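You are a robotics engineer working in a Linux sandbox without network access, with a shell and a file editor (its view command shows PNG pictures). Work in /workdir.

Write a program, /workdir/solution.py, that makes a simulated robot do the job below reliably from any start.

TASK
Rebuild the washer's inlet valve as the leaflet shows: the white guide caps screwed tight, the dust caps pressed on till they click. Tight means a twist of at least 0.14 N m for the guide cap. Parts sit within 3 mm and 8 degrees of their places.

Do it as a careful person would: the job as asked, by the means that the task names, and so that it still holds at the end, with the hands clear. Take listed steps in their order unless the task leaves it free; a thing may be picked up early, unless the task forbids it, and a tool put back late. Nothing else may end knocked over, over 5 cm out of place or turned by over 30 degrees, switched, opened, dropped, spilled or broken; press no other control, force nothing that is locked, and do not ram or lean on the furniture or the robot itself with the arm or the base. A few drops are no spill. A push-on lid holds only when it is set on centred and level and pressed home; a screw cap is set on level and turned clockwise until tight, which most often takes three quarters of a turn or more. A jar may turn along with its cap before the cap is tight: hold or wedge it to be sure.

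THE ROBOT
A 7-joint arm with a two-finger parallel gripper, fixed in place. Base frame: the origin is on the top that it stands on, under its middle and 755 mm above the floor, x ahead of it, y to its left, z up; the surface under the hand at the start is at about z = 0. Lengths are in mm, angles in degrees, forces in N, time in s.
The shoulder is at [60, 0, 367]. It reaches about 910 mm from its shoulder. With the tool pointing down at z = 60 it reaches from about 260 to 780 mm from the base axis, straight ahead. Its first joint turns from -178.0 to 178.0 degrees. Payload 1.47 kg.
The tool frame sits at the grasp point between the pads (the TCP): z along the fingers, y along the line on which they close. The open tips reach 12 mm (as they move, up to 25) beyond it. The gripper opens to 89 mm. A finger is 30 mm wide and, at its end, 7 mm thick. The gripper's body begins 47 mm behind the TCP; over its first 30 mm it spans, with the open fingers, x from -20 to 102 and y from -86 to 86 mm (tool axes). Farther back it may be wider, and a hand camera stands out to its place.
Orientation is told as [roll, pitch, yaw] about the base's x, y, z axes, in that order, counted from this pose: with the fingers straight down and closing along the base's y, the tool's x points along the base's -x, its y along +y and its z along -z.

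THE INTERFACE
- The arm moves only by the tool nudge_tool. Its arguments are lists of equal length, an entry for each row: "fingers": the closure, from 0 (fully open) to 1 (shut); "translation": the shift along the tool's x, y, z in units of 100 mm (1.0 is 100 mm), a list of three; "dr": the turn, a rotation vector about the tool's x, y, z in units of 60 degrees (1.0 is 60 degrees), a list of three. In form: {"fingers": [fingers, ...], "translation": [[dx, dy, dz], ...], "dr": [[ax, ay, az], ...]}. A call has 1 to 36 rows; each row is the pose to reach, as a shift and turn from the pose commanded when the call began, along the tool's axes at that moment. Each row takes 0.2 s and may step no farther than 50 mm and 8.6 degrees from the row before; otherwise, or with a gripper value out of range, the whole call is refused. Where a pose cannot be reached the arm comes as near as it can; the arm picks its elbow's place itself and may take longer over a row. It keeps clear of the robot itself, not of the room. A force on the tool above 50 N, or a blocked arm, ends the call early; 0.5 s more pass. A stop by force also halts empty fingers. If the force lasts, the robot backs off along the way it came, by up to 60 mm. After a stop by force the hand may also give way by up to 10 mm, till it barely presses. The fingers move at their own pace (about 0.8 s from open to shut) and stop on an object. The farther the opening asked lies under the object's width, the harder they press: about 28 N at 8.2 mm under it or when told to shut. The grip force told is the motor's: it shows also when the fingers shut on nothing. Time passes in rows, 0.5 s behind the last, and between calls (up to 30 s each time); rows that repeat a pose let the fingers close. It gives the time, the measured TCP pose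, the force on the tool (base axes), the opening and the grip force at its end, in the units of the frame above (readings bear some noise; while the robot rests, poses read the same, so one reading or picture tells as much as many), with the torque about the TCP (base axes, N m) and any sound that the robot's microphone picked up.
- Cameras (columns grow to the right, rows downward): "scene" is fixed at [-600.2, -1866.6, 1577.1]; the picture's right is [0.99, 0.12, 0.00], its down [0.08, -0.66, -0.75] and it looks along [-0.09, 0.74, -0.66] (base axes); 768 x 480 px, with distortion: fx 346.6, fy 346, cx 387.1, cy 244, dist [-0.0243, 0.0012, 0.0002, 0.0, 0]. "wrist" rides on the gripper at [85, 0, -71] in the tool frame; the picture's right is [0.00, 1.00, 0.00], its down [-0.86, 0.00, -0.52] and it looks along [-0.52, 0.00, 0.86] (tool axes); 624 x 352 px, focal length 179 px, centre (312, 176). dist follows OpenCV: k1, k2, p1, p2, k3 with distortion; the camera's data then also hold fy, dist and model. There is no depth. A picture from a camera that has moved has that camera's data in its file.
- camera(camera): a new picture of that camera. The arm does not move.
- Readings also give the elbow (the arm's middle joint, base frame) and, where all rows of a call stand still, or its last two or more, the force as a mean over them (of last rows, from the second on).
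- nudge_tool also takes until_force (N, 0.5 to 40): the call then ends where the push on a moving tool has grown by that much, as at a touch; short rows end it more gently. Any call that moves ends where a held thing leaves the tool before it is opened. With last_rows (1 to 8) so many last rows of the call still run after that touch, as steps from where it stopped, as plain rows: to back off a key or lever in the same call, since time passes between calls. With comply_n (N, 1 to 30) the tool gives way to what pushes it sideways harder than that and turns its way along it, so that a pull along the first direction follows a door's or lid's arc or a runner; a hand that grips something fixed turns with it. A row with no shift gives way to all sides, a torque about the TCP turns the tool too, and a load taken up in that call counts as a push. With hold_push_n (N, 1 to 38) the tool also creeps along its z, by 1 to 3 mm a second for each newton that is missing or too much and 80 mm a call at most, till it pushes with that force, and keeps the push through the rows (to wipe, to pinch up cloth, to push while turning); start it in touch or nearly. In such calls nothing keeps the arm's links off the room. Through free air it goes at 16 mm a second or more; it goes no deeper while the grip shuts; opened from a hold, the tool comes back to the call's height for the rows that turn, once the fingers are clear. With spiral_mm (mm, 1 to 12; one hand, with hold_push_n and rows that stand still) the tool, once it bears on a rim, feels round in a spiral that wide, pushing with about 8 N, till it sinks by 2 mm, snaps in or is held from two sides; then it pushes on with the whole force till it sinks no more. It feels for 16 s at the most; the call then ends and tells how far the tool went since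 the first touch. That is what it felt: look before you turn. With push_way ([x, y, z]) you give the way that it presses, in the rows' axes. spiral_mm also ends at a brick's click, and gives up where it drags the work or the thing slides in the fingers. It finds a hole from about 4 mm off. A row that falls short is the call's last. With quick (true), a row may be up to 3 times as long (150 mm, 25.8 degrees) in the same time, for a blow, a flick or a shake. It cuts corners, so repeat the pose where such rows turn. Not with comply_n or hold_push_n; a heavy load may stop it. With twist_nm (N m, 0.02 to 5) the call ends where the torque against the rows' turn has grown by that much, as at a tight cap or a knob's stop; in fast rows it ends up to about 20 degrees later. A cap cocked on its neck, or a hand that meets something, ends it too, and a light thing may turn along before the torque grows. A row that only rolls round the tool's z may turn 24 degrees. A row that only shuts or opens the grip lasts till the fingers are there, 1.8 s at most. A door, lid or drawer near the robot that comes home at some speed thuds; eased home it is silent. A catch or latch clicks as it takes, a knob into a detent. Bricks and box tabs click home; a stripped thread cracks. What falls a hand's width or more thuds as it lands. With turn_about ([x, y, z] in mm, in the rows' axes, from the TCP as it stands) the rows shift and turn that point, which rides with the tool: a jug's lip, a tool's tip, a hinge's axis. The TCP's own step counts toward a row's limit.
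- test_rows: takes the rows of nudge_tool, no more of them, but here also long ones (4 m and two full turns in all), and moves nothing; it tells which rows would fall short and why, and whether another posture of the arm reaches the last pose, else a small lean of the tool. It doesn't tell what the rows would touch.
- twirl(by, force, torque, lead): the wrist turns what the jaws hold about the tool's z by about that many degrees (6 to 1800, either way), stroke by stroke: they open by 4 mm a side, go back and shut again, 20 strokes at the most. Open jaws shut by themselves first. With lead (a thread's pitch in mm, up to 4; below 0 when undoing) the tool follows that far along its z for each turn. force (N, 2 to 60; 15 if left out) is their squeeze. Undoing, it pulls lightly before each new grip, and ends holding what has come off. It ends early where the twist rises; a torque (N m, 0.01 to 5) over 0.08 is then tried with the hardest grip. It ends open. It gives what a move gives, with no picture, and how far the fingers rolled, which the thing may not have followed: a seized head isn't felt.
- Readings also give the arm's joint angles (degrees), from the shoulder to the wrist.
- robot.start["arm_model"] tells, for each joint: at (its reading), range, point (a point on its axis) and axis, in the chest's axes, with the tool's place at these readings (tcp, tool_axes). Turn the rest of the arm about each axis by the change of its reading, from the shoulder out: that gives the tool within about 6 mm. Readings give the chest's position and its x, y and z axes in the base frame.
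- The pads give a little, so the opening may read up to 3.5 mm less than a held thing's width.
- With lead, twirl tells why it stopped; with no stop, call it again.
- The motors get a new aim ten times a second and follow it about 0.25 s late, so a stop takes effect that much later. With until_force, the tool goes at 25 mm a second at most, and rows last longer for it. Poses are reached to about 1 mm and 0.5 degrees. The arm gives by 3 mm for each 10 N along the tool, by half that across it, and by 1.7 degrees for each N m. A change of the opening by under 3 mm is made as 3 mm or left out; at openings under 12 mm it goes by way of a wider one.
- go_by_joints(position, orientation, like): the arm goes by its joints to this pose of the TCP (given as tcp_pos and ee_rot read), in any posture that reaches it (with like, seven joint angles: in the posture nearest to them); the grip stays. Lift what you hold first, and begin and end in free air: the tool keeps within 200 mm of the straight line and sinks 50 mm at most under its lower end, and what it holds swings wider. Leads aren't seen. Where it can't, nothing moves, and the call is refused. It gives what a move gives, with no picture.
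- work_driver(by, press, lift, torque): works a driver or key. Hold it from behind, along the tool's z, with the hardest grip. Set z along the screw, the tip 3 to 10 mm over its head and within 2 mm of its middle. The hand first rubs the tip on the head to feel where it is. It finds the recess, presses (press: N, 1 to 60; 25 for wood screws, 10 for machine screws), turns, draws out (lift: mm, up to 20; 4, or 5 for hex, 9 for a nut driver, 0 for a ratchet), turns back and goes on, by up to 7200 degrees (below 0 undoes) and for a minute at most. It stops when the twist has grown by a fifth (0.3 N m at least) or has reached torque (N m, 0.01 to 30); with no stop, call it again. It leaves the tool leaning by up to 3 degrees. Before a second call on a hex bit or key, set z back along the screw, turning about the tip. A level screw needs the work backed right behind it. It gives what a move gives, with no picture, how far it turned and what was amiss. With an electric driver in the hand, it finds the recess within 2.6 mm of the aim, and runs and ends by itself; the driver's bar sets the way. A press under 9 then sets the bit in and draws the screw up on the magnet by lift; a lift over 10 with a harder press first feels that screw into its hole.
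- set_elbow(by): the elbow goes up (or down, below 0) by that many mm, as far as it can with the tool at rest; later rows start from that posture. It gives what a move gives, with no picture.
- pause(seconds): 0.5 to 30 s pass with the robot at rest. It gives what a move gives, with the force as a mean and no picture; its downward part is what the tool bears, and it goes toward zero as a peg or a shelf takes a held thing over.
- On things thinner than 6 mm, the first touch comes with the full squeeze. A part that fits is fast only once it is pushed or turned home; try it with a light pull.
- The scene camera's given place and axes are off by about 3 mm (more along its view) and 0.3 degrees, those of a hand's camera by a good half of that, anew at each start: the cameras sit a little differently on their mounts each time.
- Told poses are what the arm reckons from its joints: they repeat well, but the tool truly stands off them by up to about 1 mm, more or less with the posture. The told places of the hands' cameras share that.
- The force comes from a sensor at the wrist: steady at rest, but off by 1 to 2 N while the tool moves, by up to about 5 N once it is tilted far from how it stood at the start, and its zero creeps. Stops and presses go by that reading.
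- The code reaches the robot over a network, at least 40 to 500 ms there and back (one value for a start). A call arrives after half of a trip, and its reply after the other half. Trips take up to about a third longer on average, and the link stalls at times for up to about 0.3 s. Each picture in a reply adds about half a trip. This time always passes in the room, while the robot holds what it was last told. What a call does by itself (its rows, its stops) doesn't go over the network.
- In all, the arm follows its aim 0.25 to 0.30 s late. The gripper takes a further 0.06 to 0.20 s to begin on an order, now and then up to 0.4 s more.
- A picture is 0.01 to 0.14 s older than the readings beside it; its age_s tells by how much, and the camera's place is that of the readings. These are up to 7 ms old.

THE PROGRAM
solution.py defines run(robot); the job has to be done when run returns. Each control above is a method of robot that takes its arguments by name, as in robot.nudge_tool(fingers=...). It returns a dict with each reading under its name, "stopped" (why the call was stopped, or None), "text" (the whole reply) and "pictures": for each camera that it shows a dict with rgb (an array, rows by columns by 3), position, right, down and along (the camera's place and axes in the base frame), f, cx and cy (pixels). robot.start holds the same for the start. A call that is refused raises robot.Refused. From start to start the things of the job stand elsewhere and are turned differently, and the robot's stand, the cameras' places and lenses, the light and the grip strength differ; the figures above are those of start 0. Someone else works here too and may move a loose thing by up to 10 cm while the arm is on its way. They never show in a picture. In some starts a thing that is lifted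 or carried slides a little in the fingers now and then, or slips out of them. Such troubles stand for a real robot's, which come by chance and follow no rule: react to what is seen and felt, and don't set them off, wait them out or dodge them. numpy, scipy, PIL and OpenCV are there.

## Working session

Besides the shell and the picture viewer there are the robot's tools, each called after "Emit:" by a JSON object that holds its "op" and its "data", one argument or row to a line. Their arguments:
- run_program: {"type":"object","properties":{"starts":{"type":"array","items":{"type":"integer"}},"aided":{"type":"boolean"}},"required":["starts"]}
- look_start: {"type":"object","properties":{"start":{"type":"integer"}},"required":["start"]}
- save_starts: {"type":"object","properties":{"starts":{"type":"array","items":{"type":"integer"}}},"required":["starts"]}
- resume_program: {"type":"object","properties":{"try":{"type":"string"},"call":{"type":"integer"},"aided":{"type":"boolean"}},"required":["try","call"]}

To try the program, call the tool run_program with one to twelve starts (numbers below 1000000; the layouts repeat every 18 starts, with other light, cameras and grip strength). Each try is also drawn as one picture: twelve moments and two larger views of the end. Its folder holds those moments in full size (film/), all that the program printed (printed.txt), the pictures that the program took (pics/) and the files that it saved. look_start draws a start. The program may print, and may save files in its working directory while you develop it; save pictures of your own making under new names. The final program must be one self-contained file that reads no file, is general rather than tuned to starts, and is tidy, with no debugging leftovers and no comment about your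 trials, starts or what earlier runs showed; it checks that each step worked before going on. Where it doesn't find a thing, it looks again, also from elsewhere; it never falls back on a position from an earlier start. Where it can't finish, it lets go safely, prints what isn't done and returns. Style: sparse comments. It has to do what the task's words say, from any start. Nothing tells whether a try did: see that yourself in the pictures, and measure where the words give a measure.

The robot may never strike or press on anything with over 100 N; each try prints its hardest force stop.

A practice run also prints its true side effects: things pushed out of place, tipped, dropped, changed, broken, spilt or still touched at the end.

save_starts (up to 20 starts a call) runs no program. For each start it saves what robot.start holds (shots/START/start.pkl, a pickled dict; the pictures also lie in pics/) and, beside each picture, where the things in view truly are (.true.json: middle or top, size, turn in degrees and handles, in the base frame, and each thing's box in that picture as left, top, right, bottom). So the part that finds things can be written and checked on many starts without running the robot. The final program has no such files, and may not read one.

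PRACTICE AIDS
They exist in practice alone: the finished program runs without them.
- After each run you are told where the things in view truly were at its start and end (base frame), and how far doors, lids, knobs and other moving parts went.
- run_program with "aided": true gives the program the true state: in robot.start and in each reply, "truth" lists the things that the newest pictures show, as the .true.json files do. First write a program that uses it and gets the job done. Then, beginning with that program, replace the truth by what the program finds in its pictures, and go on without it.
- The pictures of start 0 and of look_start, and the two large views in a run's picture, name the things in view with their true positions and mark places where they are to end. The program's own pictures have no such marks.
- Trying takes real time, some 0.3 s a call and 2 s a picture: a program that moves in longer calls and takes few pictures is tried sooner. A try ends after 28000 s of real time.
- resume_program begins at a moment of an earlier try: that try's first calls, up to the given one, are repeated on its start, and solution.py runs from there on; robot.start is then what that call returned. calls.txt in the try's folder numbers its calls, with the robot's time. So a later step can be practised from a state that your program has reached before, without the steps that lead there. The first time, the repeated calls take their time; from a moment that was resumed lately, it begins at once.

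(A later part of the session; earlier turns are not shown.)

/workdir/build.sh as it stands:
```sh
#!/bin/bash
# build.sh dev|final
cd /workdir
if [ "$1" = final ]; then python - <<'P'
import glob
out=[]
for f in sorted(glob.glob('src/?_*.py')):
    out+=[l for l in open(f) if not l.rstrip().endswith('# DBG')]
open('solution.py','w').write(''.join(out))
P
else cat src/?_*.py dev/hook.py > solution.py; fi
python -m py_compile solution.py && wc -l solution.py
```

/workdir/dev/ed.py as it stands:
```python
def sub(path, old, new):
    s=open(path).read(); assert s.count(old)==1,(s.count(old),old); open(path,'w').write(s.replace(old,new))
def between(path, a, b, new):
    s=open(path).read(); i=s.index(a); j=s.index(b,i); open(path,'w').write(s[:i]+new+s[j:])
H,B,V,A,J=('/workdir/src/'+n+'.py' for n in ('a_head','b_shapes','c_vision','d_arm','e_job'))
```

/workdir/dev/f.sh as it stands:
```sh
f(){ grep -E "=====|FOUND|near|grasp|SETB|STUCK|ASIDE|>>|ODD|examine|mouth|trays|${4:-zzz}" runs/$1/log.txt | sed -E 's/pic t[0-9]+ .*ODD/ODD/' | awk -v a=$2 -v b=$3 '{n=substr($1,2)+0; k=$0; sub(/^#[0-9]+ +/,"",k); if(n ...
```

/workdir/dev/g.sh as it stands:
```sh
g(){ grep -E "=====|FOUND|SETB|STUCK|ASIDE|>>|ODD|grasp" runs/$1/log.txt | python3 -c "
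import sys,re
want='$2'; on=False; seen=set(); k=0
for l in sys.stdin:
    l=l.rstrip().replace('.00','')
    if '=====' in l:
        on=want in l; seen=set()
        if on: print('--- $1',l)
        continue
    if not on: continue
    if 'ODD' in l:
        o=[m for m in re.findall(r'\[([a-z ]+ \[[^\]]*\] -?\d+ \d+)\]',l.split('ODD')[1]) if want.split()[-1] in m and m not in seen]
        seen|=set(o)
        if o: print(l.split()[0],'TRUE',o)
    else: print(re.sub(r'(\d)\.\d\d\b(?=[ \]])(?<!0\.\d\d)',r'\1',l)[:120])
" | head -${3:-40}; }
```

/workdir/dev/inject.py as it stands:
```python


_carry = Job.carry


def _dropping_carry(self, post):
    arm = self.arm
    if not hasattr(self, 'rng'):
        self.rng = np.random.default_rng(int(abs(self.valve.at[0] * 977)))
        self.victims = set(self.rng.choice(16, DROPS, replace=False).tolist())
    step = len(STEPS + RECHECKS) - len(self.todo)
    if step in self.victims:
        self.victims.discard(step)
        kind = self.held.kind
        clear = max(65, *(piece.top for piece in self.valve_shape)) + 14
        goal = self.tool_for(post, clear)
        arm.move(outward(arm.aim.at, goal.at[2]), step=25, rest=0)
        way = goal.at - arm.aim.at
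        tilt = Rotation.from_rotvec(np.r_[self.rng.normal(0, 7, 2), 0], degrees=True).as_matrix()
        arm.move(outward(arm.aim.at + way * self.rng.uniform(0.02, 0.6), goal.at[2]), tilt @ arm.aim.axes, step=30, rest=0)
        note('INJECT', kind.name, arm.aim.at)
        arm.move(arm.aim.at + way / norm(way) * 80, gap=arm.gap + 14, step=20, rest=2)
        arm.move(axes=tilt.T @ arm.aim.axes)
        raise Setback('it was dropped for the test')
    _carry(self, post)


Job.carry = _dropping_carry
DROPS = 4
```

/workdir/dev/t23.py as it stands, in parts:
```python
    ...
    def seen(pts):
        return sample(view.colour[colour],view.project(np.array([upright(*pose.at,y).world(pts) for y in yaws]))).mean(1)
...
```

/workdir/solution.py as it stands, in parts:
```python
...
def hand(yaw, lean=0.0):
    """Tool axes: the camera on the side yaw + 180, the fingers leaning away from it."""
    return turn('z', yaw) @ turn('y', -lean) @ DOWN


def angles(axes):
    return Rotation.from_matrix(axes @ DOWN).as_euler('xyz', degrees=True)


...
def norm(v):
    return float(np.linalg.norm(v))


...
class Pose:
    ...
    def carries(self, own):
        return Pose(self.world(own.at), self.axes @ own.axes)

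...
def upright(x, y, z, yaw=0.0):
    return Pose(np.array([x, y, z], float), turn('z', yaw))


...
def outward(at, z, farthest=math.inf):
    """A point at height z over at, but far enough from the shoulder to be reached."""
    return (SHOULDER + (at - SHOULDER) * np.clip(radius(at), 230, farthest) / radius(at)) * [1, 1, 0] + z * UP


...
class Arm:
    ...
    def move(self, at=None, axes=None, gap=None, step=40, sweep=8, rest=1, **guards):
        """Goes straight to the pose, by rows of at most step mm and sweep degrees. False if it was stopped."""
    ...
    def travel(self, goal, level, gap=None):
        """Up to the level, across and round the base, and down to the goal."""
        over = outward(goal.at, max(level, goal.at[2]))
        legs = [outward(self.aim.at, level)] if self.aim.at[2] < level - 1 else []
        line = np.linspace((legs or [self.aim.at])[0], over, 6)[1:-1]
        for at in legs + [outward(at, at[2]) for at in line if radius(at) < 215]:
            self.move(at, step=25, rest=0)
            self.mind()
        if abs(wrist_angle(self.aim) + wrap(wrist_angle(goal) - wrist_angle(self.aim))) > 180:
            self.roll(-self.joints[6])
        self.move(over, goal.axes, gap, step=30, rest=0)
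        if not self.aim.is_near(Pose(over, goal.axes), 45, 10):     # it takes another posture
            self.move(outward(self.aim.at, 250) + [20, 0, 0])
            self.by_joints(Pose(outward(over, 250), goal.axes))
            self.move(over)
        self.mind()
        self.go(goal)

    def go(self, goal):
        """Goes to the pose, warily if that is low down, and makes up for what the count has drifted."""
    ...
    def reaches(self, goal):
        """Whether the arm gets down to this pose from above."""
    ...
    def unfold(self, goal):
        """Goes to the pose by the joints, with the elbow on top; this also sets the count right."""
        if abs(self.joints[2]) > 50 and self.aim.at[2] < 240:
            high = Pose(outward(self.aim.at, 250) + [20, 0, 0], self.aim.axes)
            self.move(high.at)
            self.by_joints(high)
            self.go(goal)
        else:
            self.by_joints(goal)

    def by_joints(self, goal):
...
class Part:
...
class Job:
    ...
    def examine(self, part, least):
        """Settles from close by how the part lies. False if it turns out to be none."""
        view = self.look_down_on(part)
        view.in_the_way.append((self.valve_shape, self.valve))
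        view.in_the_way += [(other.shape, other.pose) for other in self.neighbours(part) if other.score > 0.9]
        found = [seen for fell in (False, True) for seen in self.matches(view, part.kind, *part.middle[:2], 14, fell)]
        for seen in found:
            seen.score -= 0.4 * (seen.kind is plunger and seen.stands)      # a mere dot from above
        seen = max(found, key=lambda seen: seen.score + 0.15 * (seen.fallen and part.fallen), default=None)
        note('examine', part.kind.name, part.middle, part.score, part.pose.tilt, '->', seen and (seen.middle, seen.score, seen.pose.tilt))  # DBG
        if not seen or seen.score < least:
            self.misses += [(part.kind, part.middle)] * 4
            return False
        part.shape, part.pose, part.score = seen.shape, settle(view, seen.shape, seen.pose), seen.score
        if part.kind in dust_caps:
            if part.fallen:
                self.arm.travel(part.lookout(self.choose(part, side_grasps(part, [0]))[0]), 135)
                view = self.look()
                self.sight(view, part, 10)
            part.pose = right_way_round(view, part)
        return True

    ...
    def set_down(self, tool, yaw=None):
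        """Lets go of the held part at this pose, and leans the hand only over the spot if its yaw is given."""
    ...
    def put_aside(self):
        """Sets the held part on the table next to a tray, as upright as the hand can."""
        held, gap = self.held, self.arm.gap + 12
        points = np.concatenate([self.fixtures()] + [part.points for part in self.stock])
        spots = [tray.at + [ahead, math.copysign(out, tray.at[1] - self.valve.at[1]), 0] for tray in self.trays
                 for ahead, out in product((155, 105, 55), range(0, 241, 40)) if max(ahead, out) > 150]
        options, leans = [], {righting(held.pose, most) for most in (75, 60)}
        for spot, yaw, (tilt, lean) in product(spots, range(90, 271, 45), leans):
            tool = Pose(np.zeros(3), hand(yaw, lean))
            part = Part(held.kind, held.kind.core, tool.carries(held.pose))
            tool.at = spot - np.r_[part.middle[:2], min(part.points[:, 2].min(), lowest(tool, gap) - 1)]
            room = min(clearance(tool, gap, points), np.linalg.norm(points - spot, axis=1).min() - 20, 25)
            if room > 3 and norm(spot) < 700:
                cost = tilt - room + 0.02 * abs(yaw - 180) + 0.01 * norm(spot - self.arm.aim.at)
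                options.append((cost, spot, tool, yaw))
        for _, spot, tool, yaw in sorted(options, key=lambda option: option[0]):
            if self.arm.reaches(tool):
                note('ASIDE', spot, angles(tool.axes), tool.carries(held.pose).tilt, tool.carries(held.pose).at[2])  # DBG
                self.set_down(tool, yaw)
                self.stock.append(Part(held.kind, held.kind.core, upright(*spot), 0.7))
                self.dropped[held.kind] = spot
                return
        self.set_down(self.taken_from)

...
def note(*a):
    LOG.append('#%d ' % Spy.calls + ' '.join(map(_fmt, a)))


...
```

View /workdir/runs/020_start53/film.png

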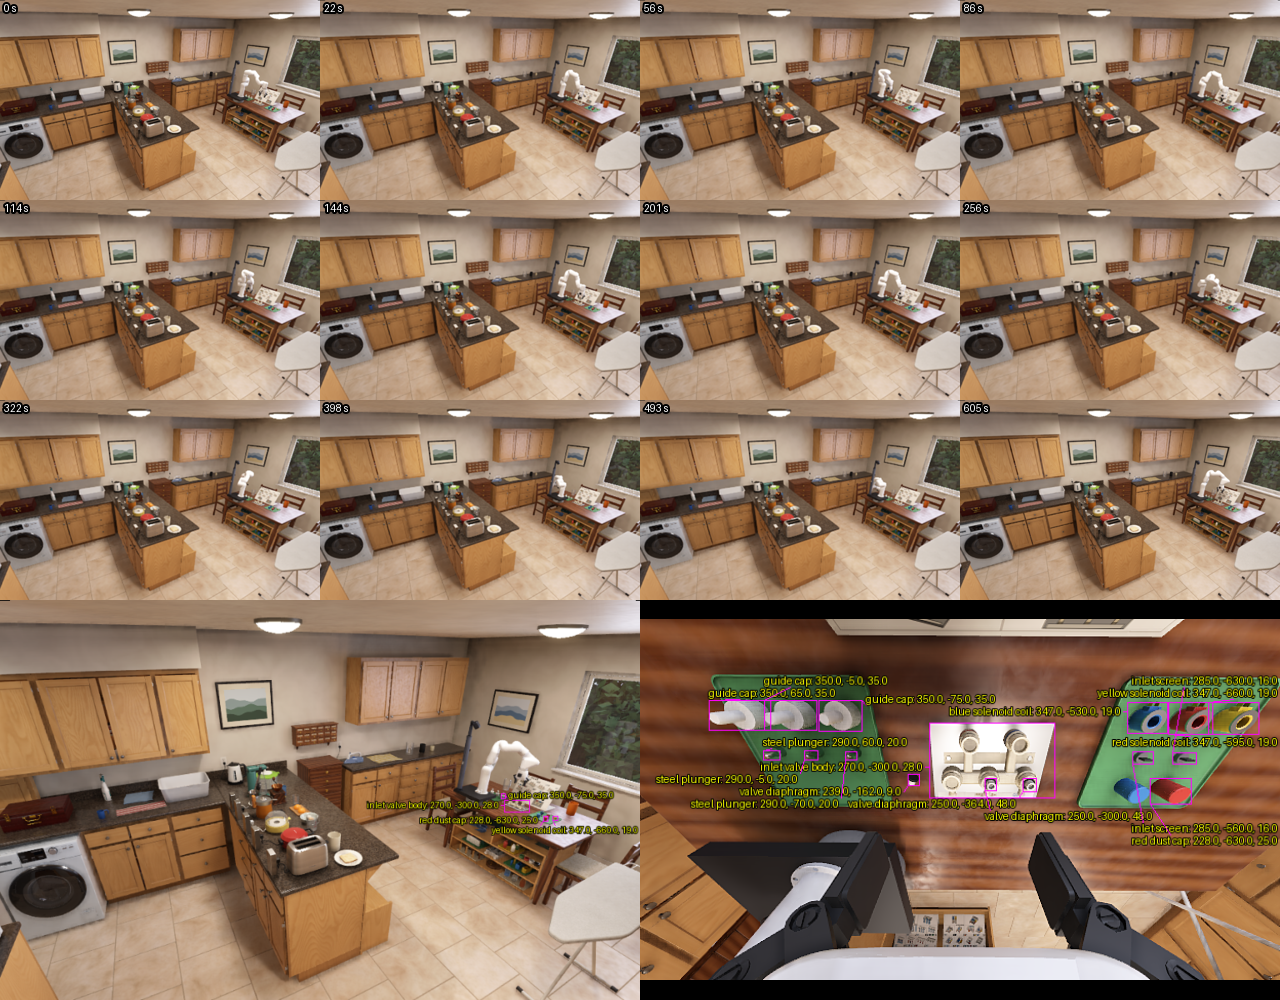

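```bash
cd /workdir; cat > /tmp/e.py <<'P'
exec(open('/workdir/dev/ed.py').read())
sub(A,"""            self.move(outward(self.aim.at, 250) + [20, 0, 0])
            self.by_joints(Pose(outward(over, 250), goal.axes))
            self.move(over)
""","""            self.rear(over, goal.axes)
            self.move(over)
""")
sub(A,"""            high = Pose(outward(self.aim.at, 250) + [20, 0, 0], self.aim.axes)
            self.move(high.at)
            self.by_joints(high)
            self.go(goal)
        else:
            self.by_joints(goal)
""","""            self.rear(self.aim.at, self.aim.axes)
            self.go(goal)
        else:
            self.by_joints(goal)

    def rear(self, over, axes):
        \"\"\"Goes up high, where the arm is free to change its posture, and by the joints to stand over this point.\"\"\"
        start, end = (outward(at, 250) + [20, 0, 0] for at in (self.aim.at, over))
        self.move(start)
        self.by_joints(Pose(end, axes))
""")
sub(J,"""        for _, spot, tool, yaw in sorted(options, key=lambda option: option[0]):
            if self.arm.reaches(tool):
                note('ASIDE', spot, angles(tool.axes), tool.carries(held.pose).tilt, tool.carries(held.pose).at[2])  # DBG
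                self.set_down(tool, yaw)
                self.stock.append(Part(held.kind, held.kind.core, upright(*spot), 0.7))
                self.dropped[held.kind] = spot
                return
""","""        self.arm.rear(self.valve.at + [40, 0, 0], hand(180))
        for _, spot, tool, yaw in sorted(options, key=lambda option: option[0]):
            if not self.arm.reaches(tool):
                continue
            self.arm.rear(tool.at, hand(yaw))
            if self.arm.reaches(tool):
                note('ASIDE', spot, angles(tool.axes), tool.carries(held.pose).tilt, self.arm.joints)  # DBG
                self.stock.append(Part(held.kind, held.kind.core, upright(*spot), 0.7))     # no spot is tried twice
                self.dropped[held.kind] = spot
                self.set_down(tool, yaw)
                return
""")
P
python /tmp/e.py; ./build.sh dev; cat dev/inject.py >> solution.py; python -m py_compile solution.py && echo ok
```

```text
1442 solution.py
ok
```

Emit:
{"op": "run_program", "data": {
  "starts": [53,57],
  "aided": true
}}

```text
start 53: the program ran to its end; ended at 1007 s after 526 calls; force stops 0; side effects: none; picture: runs/021_start53/film.png
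truly, at the start (base frame, mm): inlet valve body middle [270.0, -300.0, 28.0], turned -90.0 degrees; valve diaphragm middle [230.0, 60.0, 13.0], turned -90.0 degrees; steel plunger middle [290.0, 60.0, 20.0], turned -90.0 degrees; red solenoid coil middle [347.0, -595.0, 19.0], turned -90.0 degrees; valve diaphragm middle [230.0, -5.0, 13.0], turned -90.0 degrees; steel plunger middle [290.0, -5.0, 20.0], turned -90.0 degrees; yellow solenoid coil middle [347.0, -660.0, 19.0], turned -90.0 degrees; valve diaphragm middle [230.0, -70.0, 13.0], turned -90.0 degrees; steel plunger middle [290.0, -70.0, 20.0], turned -90.0 degrees; blue solenoid coil middle [347.0, -530.0, 19.0], turned -90.0 degrees; inlet screen middle [285.0, -560.0, 16.0], turned -90.0 degrees; inlet screen middle [285.0, -630.0, 16.0], turned -90.0 degrees; guide cap middle [350.0, 65.0, 35.0], turned -90.0 degrees; guide cap middle [350.0, -5.0, 35.0], turned -90.0 degrees; guide cap middle [350.0, -75.0, 35.0], turned -90.0 degrees; red dust cap middle [228.0, -630.0, 25.0], turned -90.0 degrees
truly, at the end (base frame, mm): inlet valve body middle [270.0, -300.0, 28.0], turned -90.0 degrees; valve diaphragm middle [250.0, -364.0, 48.0], turned -89.0 degrees; steel plunger middle [278.0, 47.0, 10.0], turned -151.0 degrees; red solenoid coil middle [347.0, -595.0, 19.0], turned -90.0 degrees; valve diaphragm middle [250.0, -300.0, 48.0], turned -90.0 degrees; steel plunger middle [250.0, -365.0, 62.0], turned -90.0 degrees; yellow solenoid coil middle [347.0, -660.0, 19.0], turned -90.0 degrees; valve diaphragm middle [250.0, -236.0, 48.0], turned -90.0 degrees; steel plunger middle [310.0, -238.0, 14.0], turned 123.0 degrees; blue solenoid coil middle [347.0, -530.0, 19.0], turned -90.0 degrees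; inlet screen middle [285.0, -560.0, 16.0], turned -90.0 degrees; inlet screen middle [285.0, -630.0, 16.0], turned -90.0 degrees; guide cap middle [351.0, 64.0, 35.0], turned -90.0 degrees; guide cap middle [351.0, -7.0, 35.0], turned -90.0 degrees; guide cap middle [335.0, -50.0, 35.0], turned -90.0 degrees; red dust cap middle [228.0, -630.0, 25.0], turned -90.0 degrees
Trying the plunger again: it was dropped for the test.
Trying the plunger again: it is not where it was seen.
Trying the plunger again: it was dropped for the test.
Trying the plunger again: the fingers met something beside it.
Trying the plunger again: the fingers did not get hold of it.
Trying the plunger again: the fingers did not get hold of it.
Trying the plunger again: the fingers did not get hold of it.
Trying the plunger again: the fingers did not get hold of it.
Trying the plunger again: the fingers did not get hold of it.
Trying the plunger again: it is not where it was seen.
Trying the plunger again: it is not where it was seen.
Trying the plunger again: the fingers did not get hold of it.
Trying the plunger again: the fingers did not get hold of it.
Trying the plunger again: it is not where it was seen.
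Trying the plunger again: it is not where it was seen.
Trying the plunger again: it is not where it was seen.
Trying the plunger again: it is not where it was seen.
Stopped: the plunger could not be fitted. Not done: plunger, guide cap, red coil, yellow coil, blue coil, screen, red dust cap, blue dust cap
t 1006.5 calls 526 ['#125 SETBACK it was dropped for the test', '#191 SETBACK it is not where it was seen', '#219 SETBACK it was dropped for the test', '#244 SETBACK the fingers met something beside it', '#267 SETBACK the fingers did not get hold of it', '#290 SETBACK the fingers did not get hold of it']

start 57: the program ran to its end; ended at 7643 s after 2153 calls; force stops 0; side effects: none; picture: runs/021_start57/film.png
truly, at the start (base frame, mm): inlet valve body middle [281.0, -284.0, 28.0], turned -91.0 degrees; valve diaphragm middle [230.0, 60.0, 13.0], turned -90.0 degrees; steel plunger middle [290.0, 60.0, 20.0], turned -90.0 degrees; red solenoid coil middle [347.0, -595.0, 19.0], turned -90.0 degrees; valve diaphragm middle [230.0, -5.0, 13.0], turned -90.0 degrees; steel plunger middle [290.0, -5.0, 20.0], turned -90.0 degrees; yellow solenoid coil middle [347.0, -660.0, 19.0], turned -90.0 degrees; valve diaphragm middle [230.0, -70.0, 13.0], turned -90.0 degrees; steel plunger middle [290.0, -70.0, 20.0], turned -90.0 degrees; blue solenoid coil middle [347.0, -530.0, 19.0], turned -90.0 degrees; inlet screen middle [285.0, -560.0, 16.0], turned -90.0 degrees; inlet screen middle [285.0, -630.0, 16.0], turned -90.0 degrees; guide cap middle [350.0, 65.0, 35.0], turned -90.0 degrees; guide cap middle [350.0, -5.0, 35.0], turned -90.0 degrees; guide cap middle [350.0, -75.0, 35.0], turned -90.0 degrees; red dust cap middle [228.0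, -630.0, 25.0], turned -90.0 degrees
truly, at the end (base frame, mm): inlet valve body middle [280.0, -283.0, 28.0], turned -91.0 degrees; red solenoid coil middle [263.0, -219.0, 76.0], turned 92.0 degrees; yellow solenoid coil middle [262.0, -283.0, 76.0], turned 87.0 degrees; blue solenoid coil middle [261.0, -347.0, 76.0], turned -92.0 degrees; inlet screen middle [333.0, -374.0, 16.0], turned -94.0 degrees; inlet screen middle [326.0, -248.0, 57.0], turned 89.0 degrees; guide cap middle [261.0, -219.0, 64.0], turned 91.0 degrees; guide cap middle [259.0, -347.0, 64.0], turned -91.0 degrees; guide cap middle [260.0, -283.0, 64.0], turned -91.0 degrees; red dust cap middle [227.0, -630.0, 25.0], turned -87.0 degrees; blue dust cap middle [195.0, -596.0, 24.0], turned 98.0 degrees; inlet valve leaflet middle [540.0, -300.0, 133.0], turned -90.0 degrees; green parts tray middle [290.0, -4.0, 8.0], turned -90.0 degrees; green parts tray middle [290.0, -595.0, 6.0], turned -90.0 degrees
Trying the guide cap again: it was dropped for the test.
Trying the guide cap again: it had to be set down for a better hold.
Trying the guide cap again: it is not where it was seen.
Trying the guide cap again: it is not where it was seen.
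Trying the red coil again: it is not where it was seen.
Trying the red coil again: a blue coil was in its way.
Trying the red coil again: it was dropped for the test.
Trying the red coil again: it is not where it was seen.
Trying the red coil again: it is not where it was seen.
Trying the yellow coil again: it was dropped for the test.
Trying the screen again: it was dropped for the test.
Trying the screen again: it is not where it was seen.
Trying the screen again: it is not where it was seen.
Trying the screen again: the fingers met something beside it.
Trying the screen again: it is not where it was seen.
Trying the screen again: it is not where it was seen.
Trying the screen again: it is out of reach.
Trying the screen again: it is not where it was seen.
Trying the screen again: it is not where it was seen.
Trying the screen again: it is not where it was seen.
Trying the screen again: it is not where it was seen.
Trying the screen again: the fingers met something beside it.
Trying the screen again: it is not where it was seen.
Trying the screen again: it is not where it was seen.
Trying the screen again: it is not where it was seen.
Trying the screen again: it is not where it was seen.
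Trying the screen again: it is not where it was seen.
Stopped: the screen could not be fitted. Not done: screen, red dust cap, blue dust cap, red coil, yellow coil, blue coil
t 7643.3 calls 2153 ['#201 SETBACK it was dropped for the test', '#325 ASIDE [347.75 157.96 0.00] [-0.00 75.00 135.00] 22.20 [29.30 -19.', '#334 SETBACK it had to be set down for a better hold', '#456 SETBACK it is not where it was seen', '#476 SETBACK it is not where it was seen', '#596 SETBACK it is not where it was seen']
```

```bash
cd /workdir; . dev/f.sh; f 021_start53 120 345 "INJECT|between|stock" | cut -c1-210 | head -80
```

```text
#123 INJECT plunger [268.57 -234.71 120.20]
#125 SETBACK it was dropped for the test
#130    ODD [[steel plunger [310 -238 14] 123 90]]
#137 stock guide cap 349 64 1.13; guide cap 351 -6 1.13; plunger 291 -6 1.04; guide cap 334 -50 0.86; plunger 291 58 0.89; plunger 404 -58 0.57; plunger 404 -30 0.50;
#140 examine plunger [290.72 -6.07 19.50] 1.04 0 -> [[289.72 -6.07 19.50] 1.56 0]
#141 grasp -5 [0 -2.78 180] 23 [0.78 0 40.76] None
#145 near plunger 0.32 [290.35 -5.94 5] -90
#148 between 0.36 [0.10 -0.24 0]
#175 ===== plunger [0 -20]
#183 stock guide cap 351 -6 1.14; guide cap 349 64 1.12; guide cap 334 -50 0.89; plunger 291 58 0.80; plunger 404 -58 0.60; plunger 404 -38 0.55;
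#186 examine plunger [290.72 58.43 19.50] 0.80 0 -> [[289.83 57.33 19.50] 1.20 0]
#187 grasp -5 [0 -1.85 180] 23 [0.52 0 40.78] None
#191 near plunger 0.14 [290.15 58.74 5] 0
#191 SETBACK it is not where it was seen
#202 stock guide cap 349 64 1.14; guide cap 349 -6 1.09; guide cap 334 -50 0.87; plunger 291 58 0.79; plunger 404 -63 0.57; plunger 404 -27 0.54;
#205 examine plunger [290.72 58.43 19.50] 0.79 0 -> [[290.22 60.02 19.50] 1.23 0]
#206 grasp -4.94 [0 -1.67 -165] 23 [0.47 -0 40.78] None
#210 near plunger 0.22 [289.09 57.60 5] 0
#213 between 0.20 [-2.18 0 0]
#217 INJECT plunger [287.40 34.51 130.90]
#218 >> heard: thud [287.90 34.90 130.90] [278.90 -44.70 131.10]
#219 SETBACK it was dropped for the test
#224    ODD [[steel plunger [278 47 10] -151 90] [steel plunger [310 -238 14] 123 90]]
#229 stock guide cap 351 63 1.17; guide cap 351 -8 1.14; guide cap 336 -51 0.87; plunger 279 46 0.85 T90; plunger 405 -65 0.54; plunger 405 -38 0.54;
#232    ODD [[steel plunger [278 47 10] -151 90]]
#232 examine plunger [278.53 46.04 9.20] 0.85 90 -> [[278.33 46.80 9.20] 0.68 90]
#237 grasp -2.47 [-0 15 111.35] 22.40 [13.91 -0 28.88] None
#241 near plunger 0.39 [283.73 34.40 9.20] 115.30
#244 SETBACK the fingers met something beside it
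#255 stock guide cap 351 63 1.19; guide cap 351 -8 1.12; guide cap 336 -51 0.87; plunger 279 46 0.87 T90; plunger 404 -39 0.57; plunger 404 -64 0.56; screen 294 -71 0.53;
#258 examine plunger [278.95 46.18 9.20] 0.87 90 -> [[289.95 57.18 19.50] 0.89 0]
#259 grasp -5 [0 -1.77 180] 23 [0.49 0 40.78] None
#263 near plunger 0.31 [291.22 57.69 5] -90
#266 between 0.14 [0.23 -0.24 0]
#267 SETBACK the fingers did not get hold of it
#278 stock guide cap 351 63 1.20; guide cap 351 -8 1.11; guide cap 336 -51 0.84; plunger 279 46 0.84 T90; plunger 404 -61 0.56; plunger 404 -37 0.53;
#281 examine plunger [278.94 46.44 9.20] 0.84 90 -> [[289.94 57.44 19.50] 0.95 0]
#282 grasp -4.94 [0 -1.77 -165] 23 [0.49 -0 40.78] None
#286 near plunger 0.31 [291.15 58.01 5] -90
#289 between 0.14 [0.47 -0.14 0]
#290 SETBACK the fingers did not get hold of it
#301 stock guide cap 351 63 1.15; guide cap 351 -8 1.12; guide cap 336 -51 0.87; plunger 278 48 0.93 T90; plunger 405 -64 0.55; plunger 201 -116 0.51 T90; plunger 405 -37 0.51;
#304 examine plunger [278.07 48.07 9.20] 0.93 90 -> [[290.07 57.07 19.50] 0.89 0]
#305 grasp -4.88 [0 -1.79 -150] 23 [0.50 0 40.78] None
#309 near plunger 0.30 [291.09 58.24 5] -90
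#312 between 0.16 [0.04 -0.36 0]
#313 SETBACK the fingers did not get hold of it
#324 stock guide cap 351 63 1.18; guide cap 351 -8 1.11; guide cap 336 -51 0.89; plunger 278 48 0.83 T90; plunger 404 -64 0.56; plunger 404 -39 0.52; screen 294 -71 0.52; plunger 201 -116 0.51 T90;
#327 examine plunger [277.80 48.42 9.20] 0.83 90 -> [[289.80 57.42 19.50] 0.96 0]
#328 grasp -4.82 [0 -1.77 135] 23 [0.49 -0 40.78] None
#332 near plunger 0.17 [290.99 57.62 5] -90
#335 between 0.10 [-0.23 -0.27 0]
#336 SETBACK the fingers did not get hold of it
```

```bash
cd /workdir; . dev/f.sh; grep -n -E "ASIDE|INJECT|=====" runs/021_start57/log.txt | cut -c1-170; grep -c ">> out of reach" runs/021_start57/log.txt; . dev/g.sh; g 021_start57 "red coil" 45
```

```text
15:#28 ===== diaphragm [64 -20]
31:#53 ===== diaphragm [0 -20]
47:#79 ===== diaphragm [-64 -20]
63:#105 ===== plunger [64 -20]
79:#131 ===== plunger [0 -20]
95:#157 ===== plunger [-64 -20]
111:#183 ===== guide cap [64 -20]
120:#199 INJECT guide cap [304.87 -148.02 126.90]
160:#296 ===== guide cap [0 -20]
178:#325 ASIDE [347.75 157.96 0.00] [-0.00 75.00 135.00] 22.20 [29.30 -19.30 1.70 149.80 0.80 49.60 75.40]
223:#438 ===== guide cap [-64 -20]
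300:#581 ===== red coil [-64 -20]
332:#630 ASIDE [347.75 237.96 0.00] [0.00 0.00 180.00] 0.10 [35.10 -8.20 1.80 139.50 0.50 48.80 36.70]
348:#664 INJECT red coil [323.26 -529.64 143.00]
426:#783 ===== yellow coil [0 -20]
438:#803 INJECT yellow coil [334.49 -613.34 142.70]
470:#853 ===== blue coil [64 -20]
505:#911 ===== screen [-36 45]
514:#927 INJECT screen [311.04 -385.33 146.70]
536:#965 ===== screen [36 45]
0
--- 021_start57 #581 ===== red coil [-64 -20]
#592 grasp -5 [0 0 180] 45 [0 0 34] None
#596 SETBACK it is not where it was seen
#611 grasp 0 [0 0 175] 45 [0 0 34] blue coil
#615 grasp -1 [0 0 -163] 39 [-8 0 34] None
#630 ASIDE [347 237 0] [0 0 180] 0.10 [35 -8 1 139 0.50 48 36]
#639 SETBACK a blue coil was in its way
#644 TRUE ['blue solenoid coil [349 237 14] -106 0']
#653 grasp -4 [0 0 -177] 45 [0 0 34] None
#665 >> heard: thud [323 -529 143] [307 -450.60 143]
#666 SETBACK it was dropped for the test
#671 TRUE ['red solenoid coil [262 -556 19] 2 180']
#683 grasp 0 [0 0 90] 45 [0 0 34] blue dust cap
#684 grasp -2 [0 0 -135] 46 [8 -0 43] None
#688 SETBACK it is not where it was seen
#706 grasp 0.04 [0 0 99] 45 [0 0 34] blue dust cap
#707 grasp -0.13 [0 0 -165] 40 [0 0 43] blue coil
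#711 SETBACK it is not where it was seen
#729 grasp -4 [0 0 108] 39 [0 0 34] None
#742 TRUE ['red solenoid coil [264 -218 120] 92 180']
#780 TRUE ['red solenoid coil [263 -219 76] 92 180']
```

```bash
cd /workdir; cat > /tmp/e.py <<'P'
exec(open('/workdir/dev/ed.py').read())
sub(J,"""            seen.score -= 0.4 * (seen.kind is plunger and seen.stands)      # a mere dot from above
""","""            if seen.kind is plunger and seen.stands:    # a mere dot from above, much like an empty holder
                seen.score -= 0.4 + 0.35 * any(norm(seen.pose.at - holder.at) < 5 for holder in self.holders)
""")
P
python /tmp/e.py; ./build.sh final; awk 'length>120' solution.py; grep -n "note(\|DBG\|pickle\|open(" solution.py; python -m pyflakes solution.py 2>&1 | head; rm -rf src_v22; cp -r src src_v22; cp solution.py src_v22/solution_final.txt; grep -n -A8 "def examine" solution.py; md5sum solution.py
```

```text
1363 solution.py
python3.13: No module named pyflakes
963:    def examine(self, part, least):
964-        """Settles from close by how the part lies. False if it turns out to be none."""
965-        view = self.look_down_on(part)
966-        view.in_the_way.append((self.valve_shape, self.valve))
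967-        view.in_the_way += [(other.shape, other.pose) for other in self.neighbours(part) if other.score > 0.9]
968-        found = [seen for fell in (False, True) for seen in self.matches(view, part.kind, *part.middle[:2], 14, fell)]
969-        for seen in found:
970-            if seen.kind is plunger and seen.stands:    # a mere dot from above, much like an empty holder
971-                seen.score -= 0.4 + 0.35 * any(norm(seen.pose.at - holder.at) < 5 for holder in self.holders)
cc7da116a151094233389c3086fe1b80  solution.py
```

```bash
cd /workdir; python - <<'P'
import ast,builtins,symtable,re
src=open('solution.py').read()
import solution
top=symtable.symtable(src,'s','exec')
def walk(t):
    for s in t.get_symbols():
        if s.is_global() and s.is_referenced() and not hasattr(solution,s.get_name()) and not hasattr(builtins,s.get_name()): print('undefined',t.get_name(),s.get_name())
    for c in t.get_children(): walk(c)
walk(top)
for n in ast.walk(ast.parse(src)):
    if isinstance(n,ast.FunctionDef) and len(re.findall(r'\b'+n.name+r'\b',src))<2 and not n.name.startswith('__'): print('unused',n.name)
P
grep -n "  # " solution.py | cut -c1-150
```

```text
undefined top c
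undefined top kind
undefined top seat
undefined top inlet
undefined top self
undefined top self
561:        if not self.aim.is_near(Pose(over, goal.axes), 45, 10):     # it takes another posture
617:    usual: float            # how well a plain view of it matches
618:    width: float            # between the fingers
619:    grip: float             # height of the finger tips above its foot
620:    mouth: float            # height of its foot where it may first touch the valve,
621:    rest: float             # where it comes to rest,
622:    home: float             # and where it ends
623:    period: int = 0         # the turn after which it looks the same, unless it is round
624:    across: int = 270       # the hand's yaw, counted from the part's
626:    lies: tuple = (90,)     # its tilts once it has fallen over,
627:    waist: float = 17       # how far from its foot the fingers must then bear,
628:    pads: float = 17        # and where their middle goes
652:RECHECKS = list(zip(coils, SEATS))      # the coils sit loosely, so later work may turn them
801:    # ------------------------------------------------------------ finding the valve
908:    # ------------------------------------------------------------ finding the parts
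970:            if seen.kind is plunger and seen.stands:    # a mere dot from above, much like an empty holder
1010:    # ------------------------------------------------------------ picking up
1139:                self.stock.append(Part(held.kind, held.kind.core, upright(*spot), 0.7))     # no spot is tried twice
1145:    # ------------------------------------------------------------ setting in
1169:        if not unmoved:     # the fingers hide it
1210:    # ------------------------------------------------------------ making fast
1302:    # ------------------------------------------------------------ the steps
```

Emit:
{"op": "run_program", "data": {
  "starts": [200,201,202,203,204,205]
}}

```text
start 200: the program ran to its end; ended at 1270 s after 821 calls; force stops 0; side effects: none; picture: runs/022_start200/film.png
truly, at the start (base frame, mm): inlet valve body middle [226.0, -192.0, 28.0], turned -92.0 degrees; steel plunger middle [240.0, 160.0, 20.0], turned -90.0 degrees; red solenoid coil middle [297.0, -495.0, 19.0], turned -90.0 degrees; steel plunger middle [240.0, 95.0, 20.0], turned -90.0 degrees; yellow solenoid coil middle [297.0, -560.0, 19.0], turned -90.0 degrees; steel plunger middle [240.0, 30.0, 20.0], turned -90.0 degrees; blue solenoid coil middle [297.0, -430.0, 19.0], turned -90.0 degrees; inlet screen middle [235.0, -460.0, 16.0], turned -90.0 degrees; inlet screen middle [235.0, -530.0, 16.0], turned -90.0 degrees; guide cap middle [300.0, 165.0, 35.0], turned -90.0 degrees; guide cap middle [300.0, 95.0, 35.0], turned -90.0 degrees; guide cap middle [300.0, 25.0, 35.0], turned -90.0 degrees; red dust cap middle [178.0, -530.0, 25.0], turned -90.0 degrees; blue dust cap middle [178.0, -460.0, 25.0], turned -90.0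 degrees; inlet valve leaflet middle [490.0, -200.0, 133.0], turned -90.0 degrees
truly, at the end (base frame, mm): inlet valve body middle [225.0, -189.0, 28.0], turned -95.0 degrees; red solenoid coil middle [212.0, -124.0, 76.0], turned -96.0 degrees; yellow solenoid coil middle [207.0, -188.0, 76.0], turned -95.0 degrees; blue solenoid coil middle [201.0, -252.0, 76.0], turned -95.0 degrees; guide cap middle [199.0, -252.0, 64.0], turned -110.0 degrees; guide cap middle [205.0, -188.0, 64.0], turned -110.0 degrees; guide cap middle [210.0, -124.0, 64.0], turned -95.0 degrees; red dust cap middle [272.0, -157.0, 54.0], turned -96.0 degrees; blue dust cap middle [267.0, -229.0, 54.0], turned -94.0 degrees; inlet valve leaflet middle [490.0, -200.0, 133.0], turned -90.0 degrees; green parts tray middle [240.0, -495.0, 6.0], turned -90.0 degrees; green parts tray middle [241.0, 95.0, 8.0], turned -90.0 degrees
Trying the plunger again: it is not where it was seen.
The valve is rebuilt.

start 201: the program ran to its end; ended at 1202 s after 818 calls; force stops 0; side effects: none; picture: runs/022_start201/film.png
truly, at the start (base frame, mm): inlet valve body middle [281.0, -285.0, 28.0], turned -91.0 degrees; valve diaphragm middle [230.0, 60.0, 13.0], turned -90.0 degrees; steel plunger middle [290.0, 60.0, 20.0], turned -90.0 degrees; red solenoid coil middle [347.0, -595.0, 19.0], turned -90.0 degrees; valve diaphragm middle [230.0, -5.0, 13.0], turned -90.0 degrees; steel plunger middle [290.0, -5.0, 20.0], turned -90.0 degrees; yellow solenoid coil middle [347.0, -660.0, 19.0], turned -90.0 degrees; valve diaphragm middle [230.0, -70.0, 13.0], turned -90.0 degrees; steel plunger middle [290.0, -70.0, 20.0], turned -90.0 degrees; blue solenoid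 coil middle [347.0, -530.0, 19.0], turned -90.0 degrees; inlet screen middle [285.0, -560.0, 16.0], turned -90.0 degrees; inlet screen middle [285.0, -630.0, 16.0], turned -90.0 degrees; guide cap middle [350.0, 65.0, 35.0], turned -90.0 degrees; guide cap middle [350.0, -5.0, 35.0], turned -90.0 degrees; guide cap middle [350.0, -75.0, 35.0], turned -90.0 degrees; red dust cap middle [228.0, -630.0, 25.0], turned -90.0 degrees
truly, at the end (base frame, mm): inlet valve body middle [281.0, -285.0, 28.0], turned -91.0 degrees; red solenoid coil middle [263.0, -222.0, 76.0], turned -90.0 degrees; yellow solenoid coil middle [262.0, -286.0, 76.0], turned -92.0 degrees; blue solenoid coil middle [262.0, -350.0, 76.0], turned -91.0 degrees; guide cap middle [260.0, -349.0, 64.0], turned -91.0 degrees; guide cap middle [261.0, -285.0, 64.0], turned -91.0 degrees; guide cap middle [261.0, -221.0, 64.0], turned -91.0 degrees; red dust cap middle [326.0, -250.0, 54.0], turned -91.0 degrees; blue dust cap middle [325.0, -322.0, 54.0], turned -90.0 degrees; inlet valve leaflet middle [540.0, -300.0, 133.0], turned -90.0 degrees; green parts tray middle [290.0, -6.0, 8.0], turned -90.0 degrees; green parts tray middle [290.0, -595.0, 6.0], turned -90.0 degrees
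Trying the diaphragm again: it slipped out of the fingers.
Trying the screen again: it is not where it was seen.
The valve is rebuilt.

start 202: the program ran to its end; ended at 1191 s after 741 calls; force stops 0; side effects: none; picture: runs/022_start202/film.png
truly, at the start (base frame, mm): inlet valve body middle [246.0, -222.0, 28.0], turned -106.0 degrees; red solenoid coil middle [297.0, -545.0, 19.0], turned -90.0 degrees; yellow solenoid coil middle [297.0, -610.0, 19.0], turned -90.0 degrees; blue solenoid coil middle [297.0, -480.0, 19.0], turned -90.0 degrees; guide cap middle [300.0, 115.0, 35.0], turned -90.0 degrees; guide cap middle [300.0, 45.0, 35.0], turned -90.0 degrees; guide cap middle [300.0, -25.0, 35.0], turned -90.0 degrees; red dust cap middle [178.0, -580.0, 25.0], turned -90.0 degrees; blue dust cap middle [178.0, -510.0, 25.0], turned -90.0 degrees; inlet valve leaflet middle [490.0, -250.0, 133.0], turned -90.0 degrees; sparkling water jug middle [580.0, 120.0, 65.0], turned 0.0 degrees; green parts tray middle [240.0, 45.0, 8.0], turned -90.0 degrees
truly, at the end (base frame, mm): inlet valve body middle [245.0, -220.0, 28.0], turned -105.0 degrees; red solenoid coil middle [245.0, -153.0, 76.0], turned -105.0 degrees; yellow solenoid coil middle [228.0, -215.0, 76.0], turned -106.0 degrees; blue solenoid coil middle [211.0, -277.0, 76.0], turned -105.0 degrees; guide cap middle [210.0, -276.0, 64.0], turned -106.0 degrees; guide cap middle [226.0, -214.0, 64.0], turned -105.0 degrees; guide cap middle [243.0, -153.0, 64.0], turned -121.0 degrees; red dust cap middle [298.0, -197.0, 54.0], turned -105.0 degrees; blue dust cap middle [280.0, -266.0, 54.0], turned -105.0 degrees; inlet valve leaflet middle [490.0,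 -250.0, 133.0], turned -90.0 degrees; green parts tray middle [240.0, 45.0, 8.0], turned -90.0 degrees; green parts tray middle [240.0, -545.0, 6.0], turned -90.0 degrees
The valve is rebuilt.

start 203: the program ran to its end; ended at 1419 s after 784 calls; force stops 0; side effects: none; picture: runs/022_start203/film.png
truly, at the start (base frame, mm): inlet valve body middle [300.0, -236.0, 28.0], turned -86.0 degrees; valve diaphragm middle [230.0, 110.0, 13.0], turned -90.0 degrees; steel plunger middle [290.0, 110.0, 20.0], turned -90.0 degrees; red solenoid coil middle [347.0, -545.0, 19.0], turned -90.0 degrees; valve diaphragm middle [230.0, 45.0, 13.0], turned -90.0 degrees; steel plunger middle [290.0, 45.0, 20.0], turned -90.0 degrees; yellow solenoid coil middle [347.0, -610.0, 19.0], turned -90.0 degrees; valve diaphragm middle [230.0, -20.0, 13.0], turned -90.0 degrees; steel plunger middle [290.0, -20.0, 20.0], turned -90.0 degrees; blue solenoid coil middle [347.0, -480.0, 19.0], turned -90.0 degrees; inlet screen middle [285.0, -510.0, 16.0], turned -90.0 degrees; inlet screen middle [285.0, -580.0, 16.0], turned -90.0 degrees; guide cap middle [350.0, 115.0, 35.0], turned -90.0 degrees; guide cap middle [350.0, 45.0, 35.0], turned -90.0 degrees; guide cap middle [350.0, -25.0, 35.0], turned -90.0 degrees; red dust cap middle [228.0, -580.0, 25.0], turned -90.0 degrees
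truly, at the end (base frame, mm): inlet valve body middle [298.0, -233.0, 28.0], turned -85.0 degrees; red solenoid coil middle [275.0, -171.0, 76.0], turned -85.0 degrees; yellow solenoid coil middle [281.0, -235.0, 76.0], turned -85.0 degrees; blue solenoid coil middle [286.0, -298.0, 76.0], turned -80.0 degrees; guide cap middle [284.0, -299.0, 64.0], turned -101.0 degrees; guide cap middle [278.0, -235.0, 64.0], turned -84.0 degrees; guide cap middle [273.0, -171.0, 64.0], turned -85.0 degrees; red dust cap middle [340.0, -193.0, 54.0], turned -79.0 degrees; blue dust cap middle [346.0, -265.0, 54.0], turned -85.0 degrees; inlet valve leaflet middle [540.0, -250.0, 133.0], turned -90.0 degrees; green parts tray middle [290.0, 45.0, 8.0], turned -90.0 degrees; green parts tray middle [290.0, -545.0, 6.0], turned -90.0 degrees
The valve is rebuilt.

start 204: the program ran to its end; ended at 1112 s after 758 calls; force stops 0; side effects: none; picture: runs/022_start204/film.png
truly, at the start (base frame, mm): inlet valve body middle [292.0, -233.0, 28.0], turned -87.0 degrees; valve diaphragm middle [230.0, 110.0, 13.0], turned -90.0 degrees; steel plunger middle [290.0, 110.0, 20.0], turned -90.0 degrees; red solenoid coil middle [347.0, -545.0, 19.0], turned -90.0 degrees; valve diaphragm middle [230.0, 45.0, 13.0], turned -90.0 degrees; steel plunger middle [290.0, 45.0, 20.0], turned -90.0 degrees; yellow solenoid coil middle [347.0, -610.0, 19.0], turned -90.0 degrees; valve diaphragm middle [230.0, -20.0, 13.0], turned -90.0 degrees; steel plunger middle [290.0, -20.0, 20.0], turned -90.0 degrees; blue solenoid coil middle [347.0, -480.0, 19.0], turned -90.0 degrees; inlet screen middle [285.0, -510.0, 16.0], turned -90.0 degrees; inlet screen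 middle [285.0, -580.0, 16.0], turned -90.0 degrees; guide cap middle [350.0, 115.0, 35.0], turned -90.0 degrees; guide cap middle [350.0, 45.0, 35.0], turned -90.0 degrees; guide cap middle [350.0, -25.0, 35.0], turned -90.0 degrees; red dust cap middle [228.0, -580.0, 25.0], turned -90.0 degrees
truly, at the end (base frame, mm): inlet valve body middle [291.0, -231.0, 28.0], turned -87.0 degrees; red solenoid coil middle [270.0, -168.0, 76.0], turned -87.0 degrees; yellow solenoid coil middle [273.0, -232.0, 76.0], turned -86.0 degrees; blue solenoid coil middle [277.0, -296.0, 76.0], turned -87.0 degrees; guide cap middle [274.0, -296.0, 64.0], turned -103.0 degrees; guide cap middle [271.0, -232.0, 64.0], turned -87.0 degrees; guide cap middle [268.0, -168.0, 64.0], turned -87.0 degrees; red dust cap middle [334.0, -193.0, 54.0], turned -87.0 degrees; blue dust cap middle [338.0, -265.0, 54.0], turned -87.0 degrees; inlet valve leaflet middle [540.0, -250.0, 133.0], turned -90.0 degrees; green parts tray middle [290.0, -545.0, 6.0], turned -90.0 degrees; green parts tray middle [290.0, 45.0, 8.0], turned -90.0 degrees
Trying the blue coil again: it slipped out of the fingers.
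The valve is rebuilt.

start 205: the program ran to its end; ended at 1477 s after 818 calls; force stops 0; side effects: none; picture: runs/022_start205/film.png
truly, at the start (base frame, mm): inlet valve body middle [248.0, -297.0, 28.0], turned -94.0 degrees; steel plunger middle [240.0, 60.0, 20.0], turned -90.0 degrees; red solenoid coil middle [297.0, -595.0, 19.0], turned -90.0 degrees; steel plunger middle [240.0, -5.0, 20.0], turned -90.0 degrees; yellow solenoid coil middle [297.0, -660.0, 19.0], turned -90.0 degrees; valve diaphragm middle [180.0, -70.0, 13.0], turned -90.0 degrees; steel plunger middle [240.0, -70.0, 20.0], turned -90.0 degrees; blue solenoid coil middle [297.0, -530.0, 19.0], turned -90.0 degrees; inlet screen middle [235.0, -560.0, 16.0], turned -90.0 degrees; inlet screen middle [235.0, -630.0, 16.0], turned -90.0 degrees; guide cap middle [300.0, 65.0, 35.0], turned -90.0 degrees; guide cap middle [300.0, -5.0, 35.0], turned -90.0 degrees; guide cap middle [300.0, -75.0, 35.0], turned -90.0 degrees; red dust cap middle [178.0, -630.0, 25.0], turned -90.0 degrees; blue dust cap middle [178.0, -560.0, 25.0], turned -90.0 degrees; green parts tray middle [240.0, -595.0, 6.0], turned -90.0 degrees
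truly, at the end (base frame, mm): inlet valve body middle [248.0, -297.0, 28.0], turned -94.0 degrees; red solenoid coil middle [234.0, -232.0, 76.0], turned -95.0 degrees; yellow solenoid coil middle [230.0, -296.0, 76.0], turned -94.0 degrees; blue solenoid coil middle [226.0, -360.0, 76.0], turned -95.0 degrees; guide cap middle [223.0, -360.0, 64.0], turned -94.0 degrees; guide cap middle [228.0, -296.0, 64.0], turned -94.0 degrees; guide cap middle [232.0, -232.0, 64.0], turned -79.0 degrees; red dust cap middle [295.0, -264.0, 54.0], turned -95.0 degrees; blue dust cap middle [290.0, -336.0, 54.0], turned -94.0 degrees; inlet valve leaflet middle [490.0, -300.0, 133.0], turned -90.0 degrees; green parts tray middle [240.0, -5.0, 8.0], turned -90.0 degrees; green parts tray middle [240.0, -595.0, 6.0], turned -90.0 degrees
Trying the screen again: it is not where it was seen.
The valve is rebuilt.
```

```bash
cd /workdir; md5sum solution.py; for s in 200 201 202 203 204 205; do echo "== $s"; cat runs/022_start$s/printed.txt; done; ls runs/022_start201 runs/022_start201/film
```

```text
cc7da116a151094233389c3086fe1b80  solution.py
== 200
Trying the plunger again: it is not where it was seen.
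The valve is rebuilt.
== 201
Trying the diaphragm again: it slipped out of the fingers.
Trying the screen again: it is not where it was seen.
The valve is rebuilt.
== 202
The valve is rebuilt.
== 203
The valve is rebuilt.
== 204
Trying the blue coil again: it slipped out of the fingers.
The valve is rebuilt.
== 205
Trying the screen again: it is not where it was seen.
The valve is rebuilt.
runs/022_start201:
calls.txt
film
film.png
pics
printed.txt
solution.py

runs/022_start201/film:
00_0s.png
01_47s.png
02_96s.png
03_137s.png
04_192s.png
05_298s.png
06_411s.png
07_628s.png
08_739s.png
09_865s.png
10_1065s.png
11_1202s.png
```

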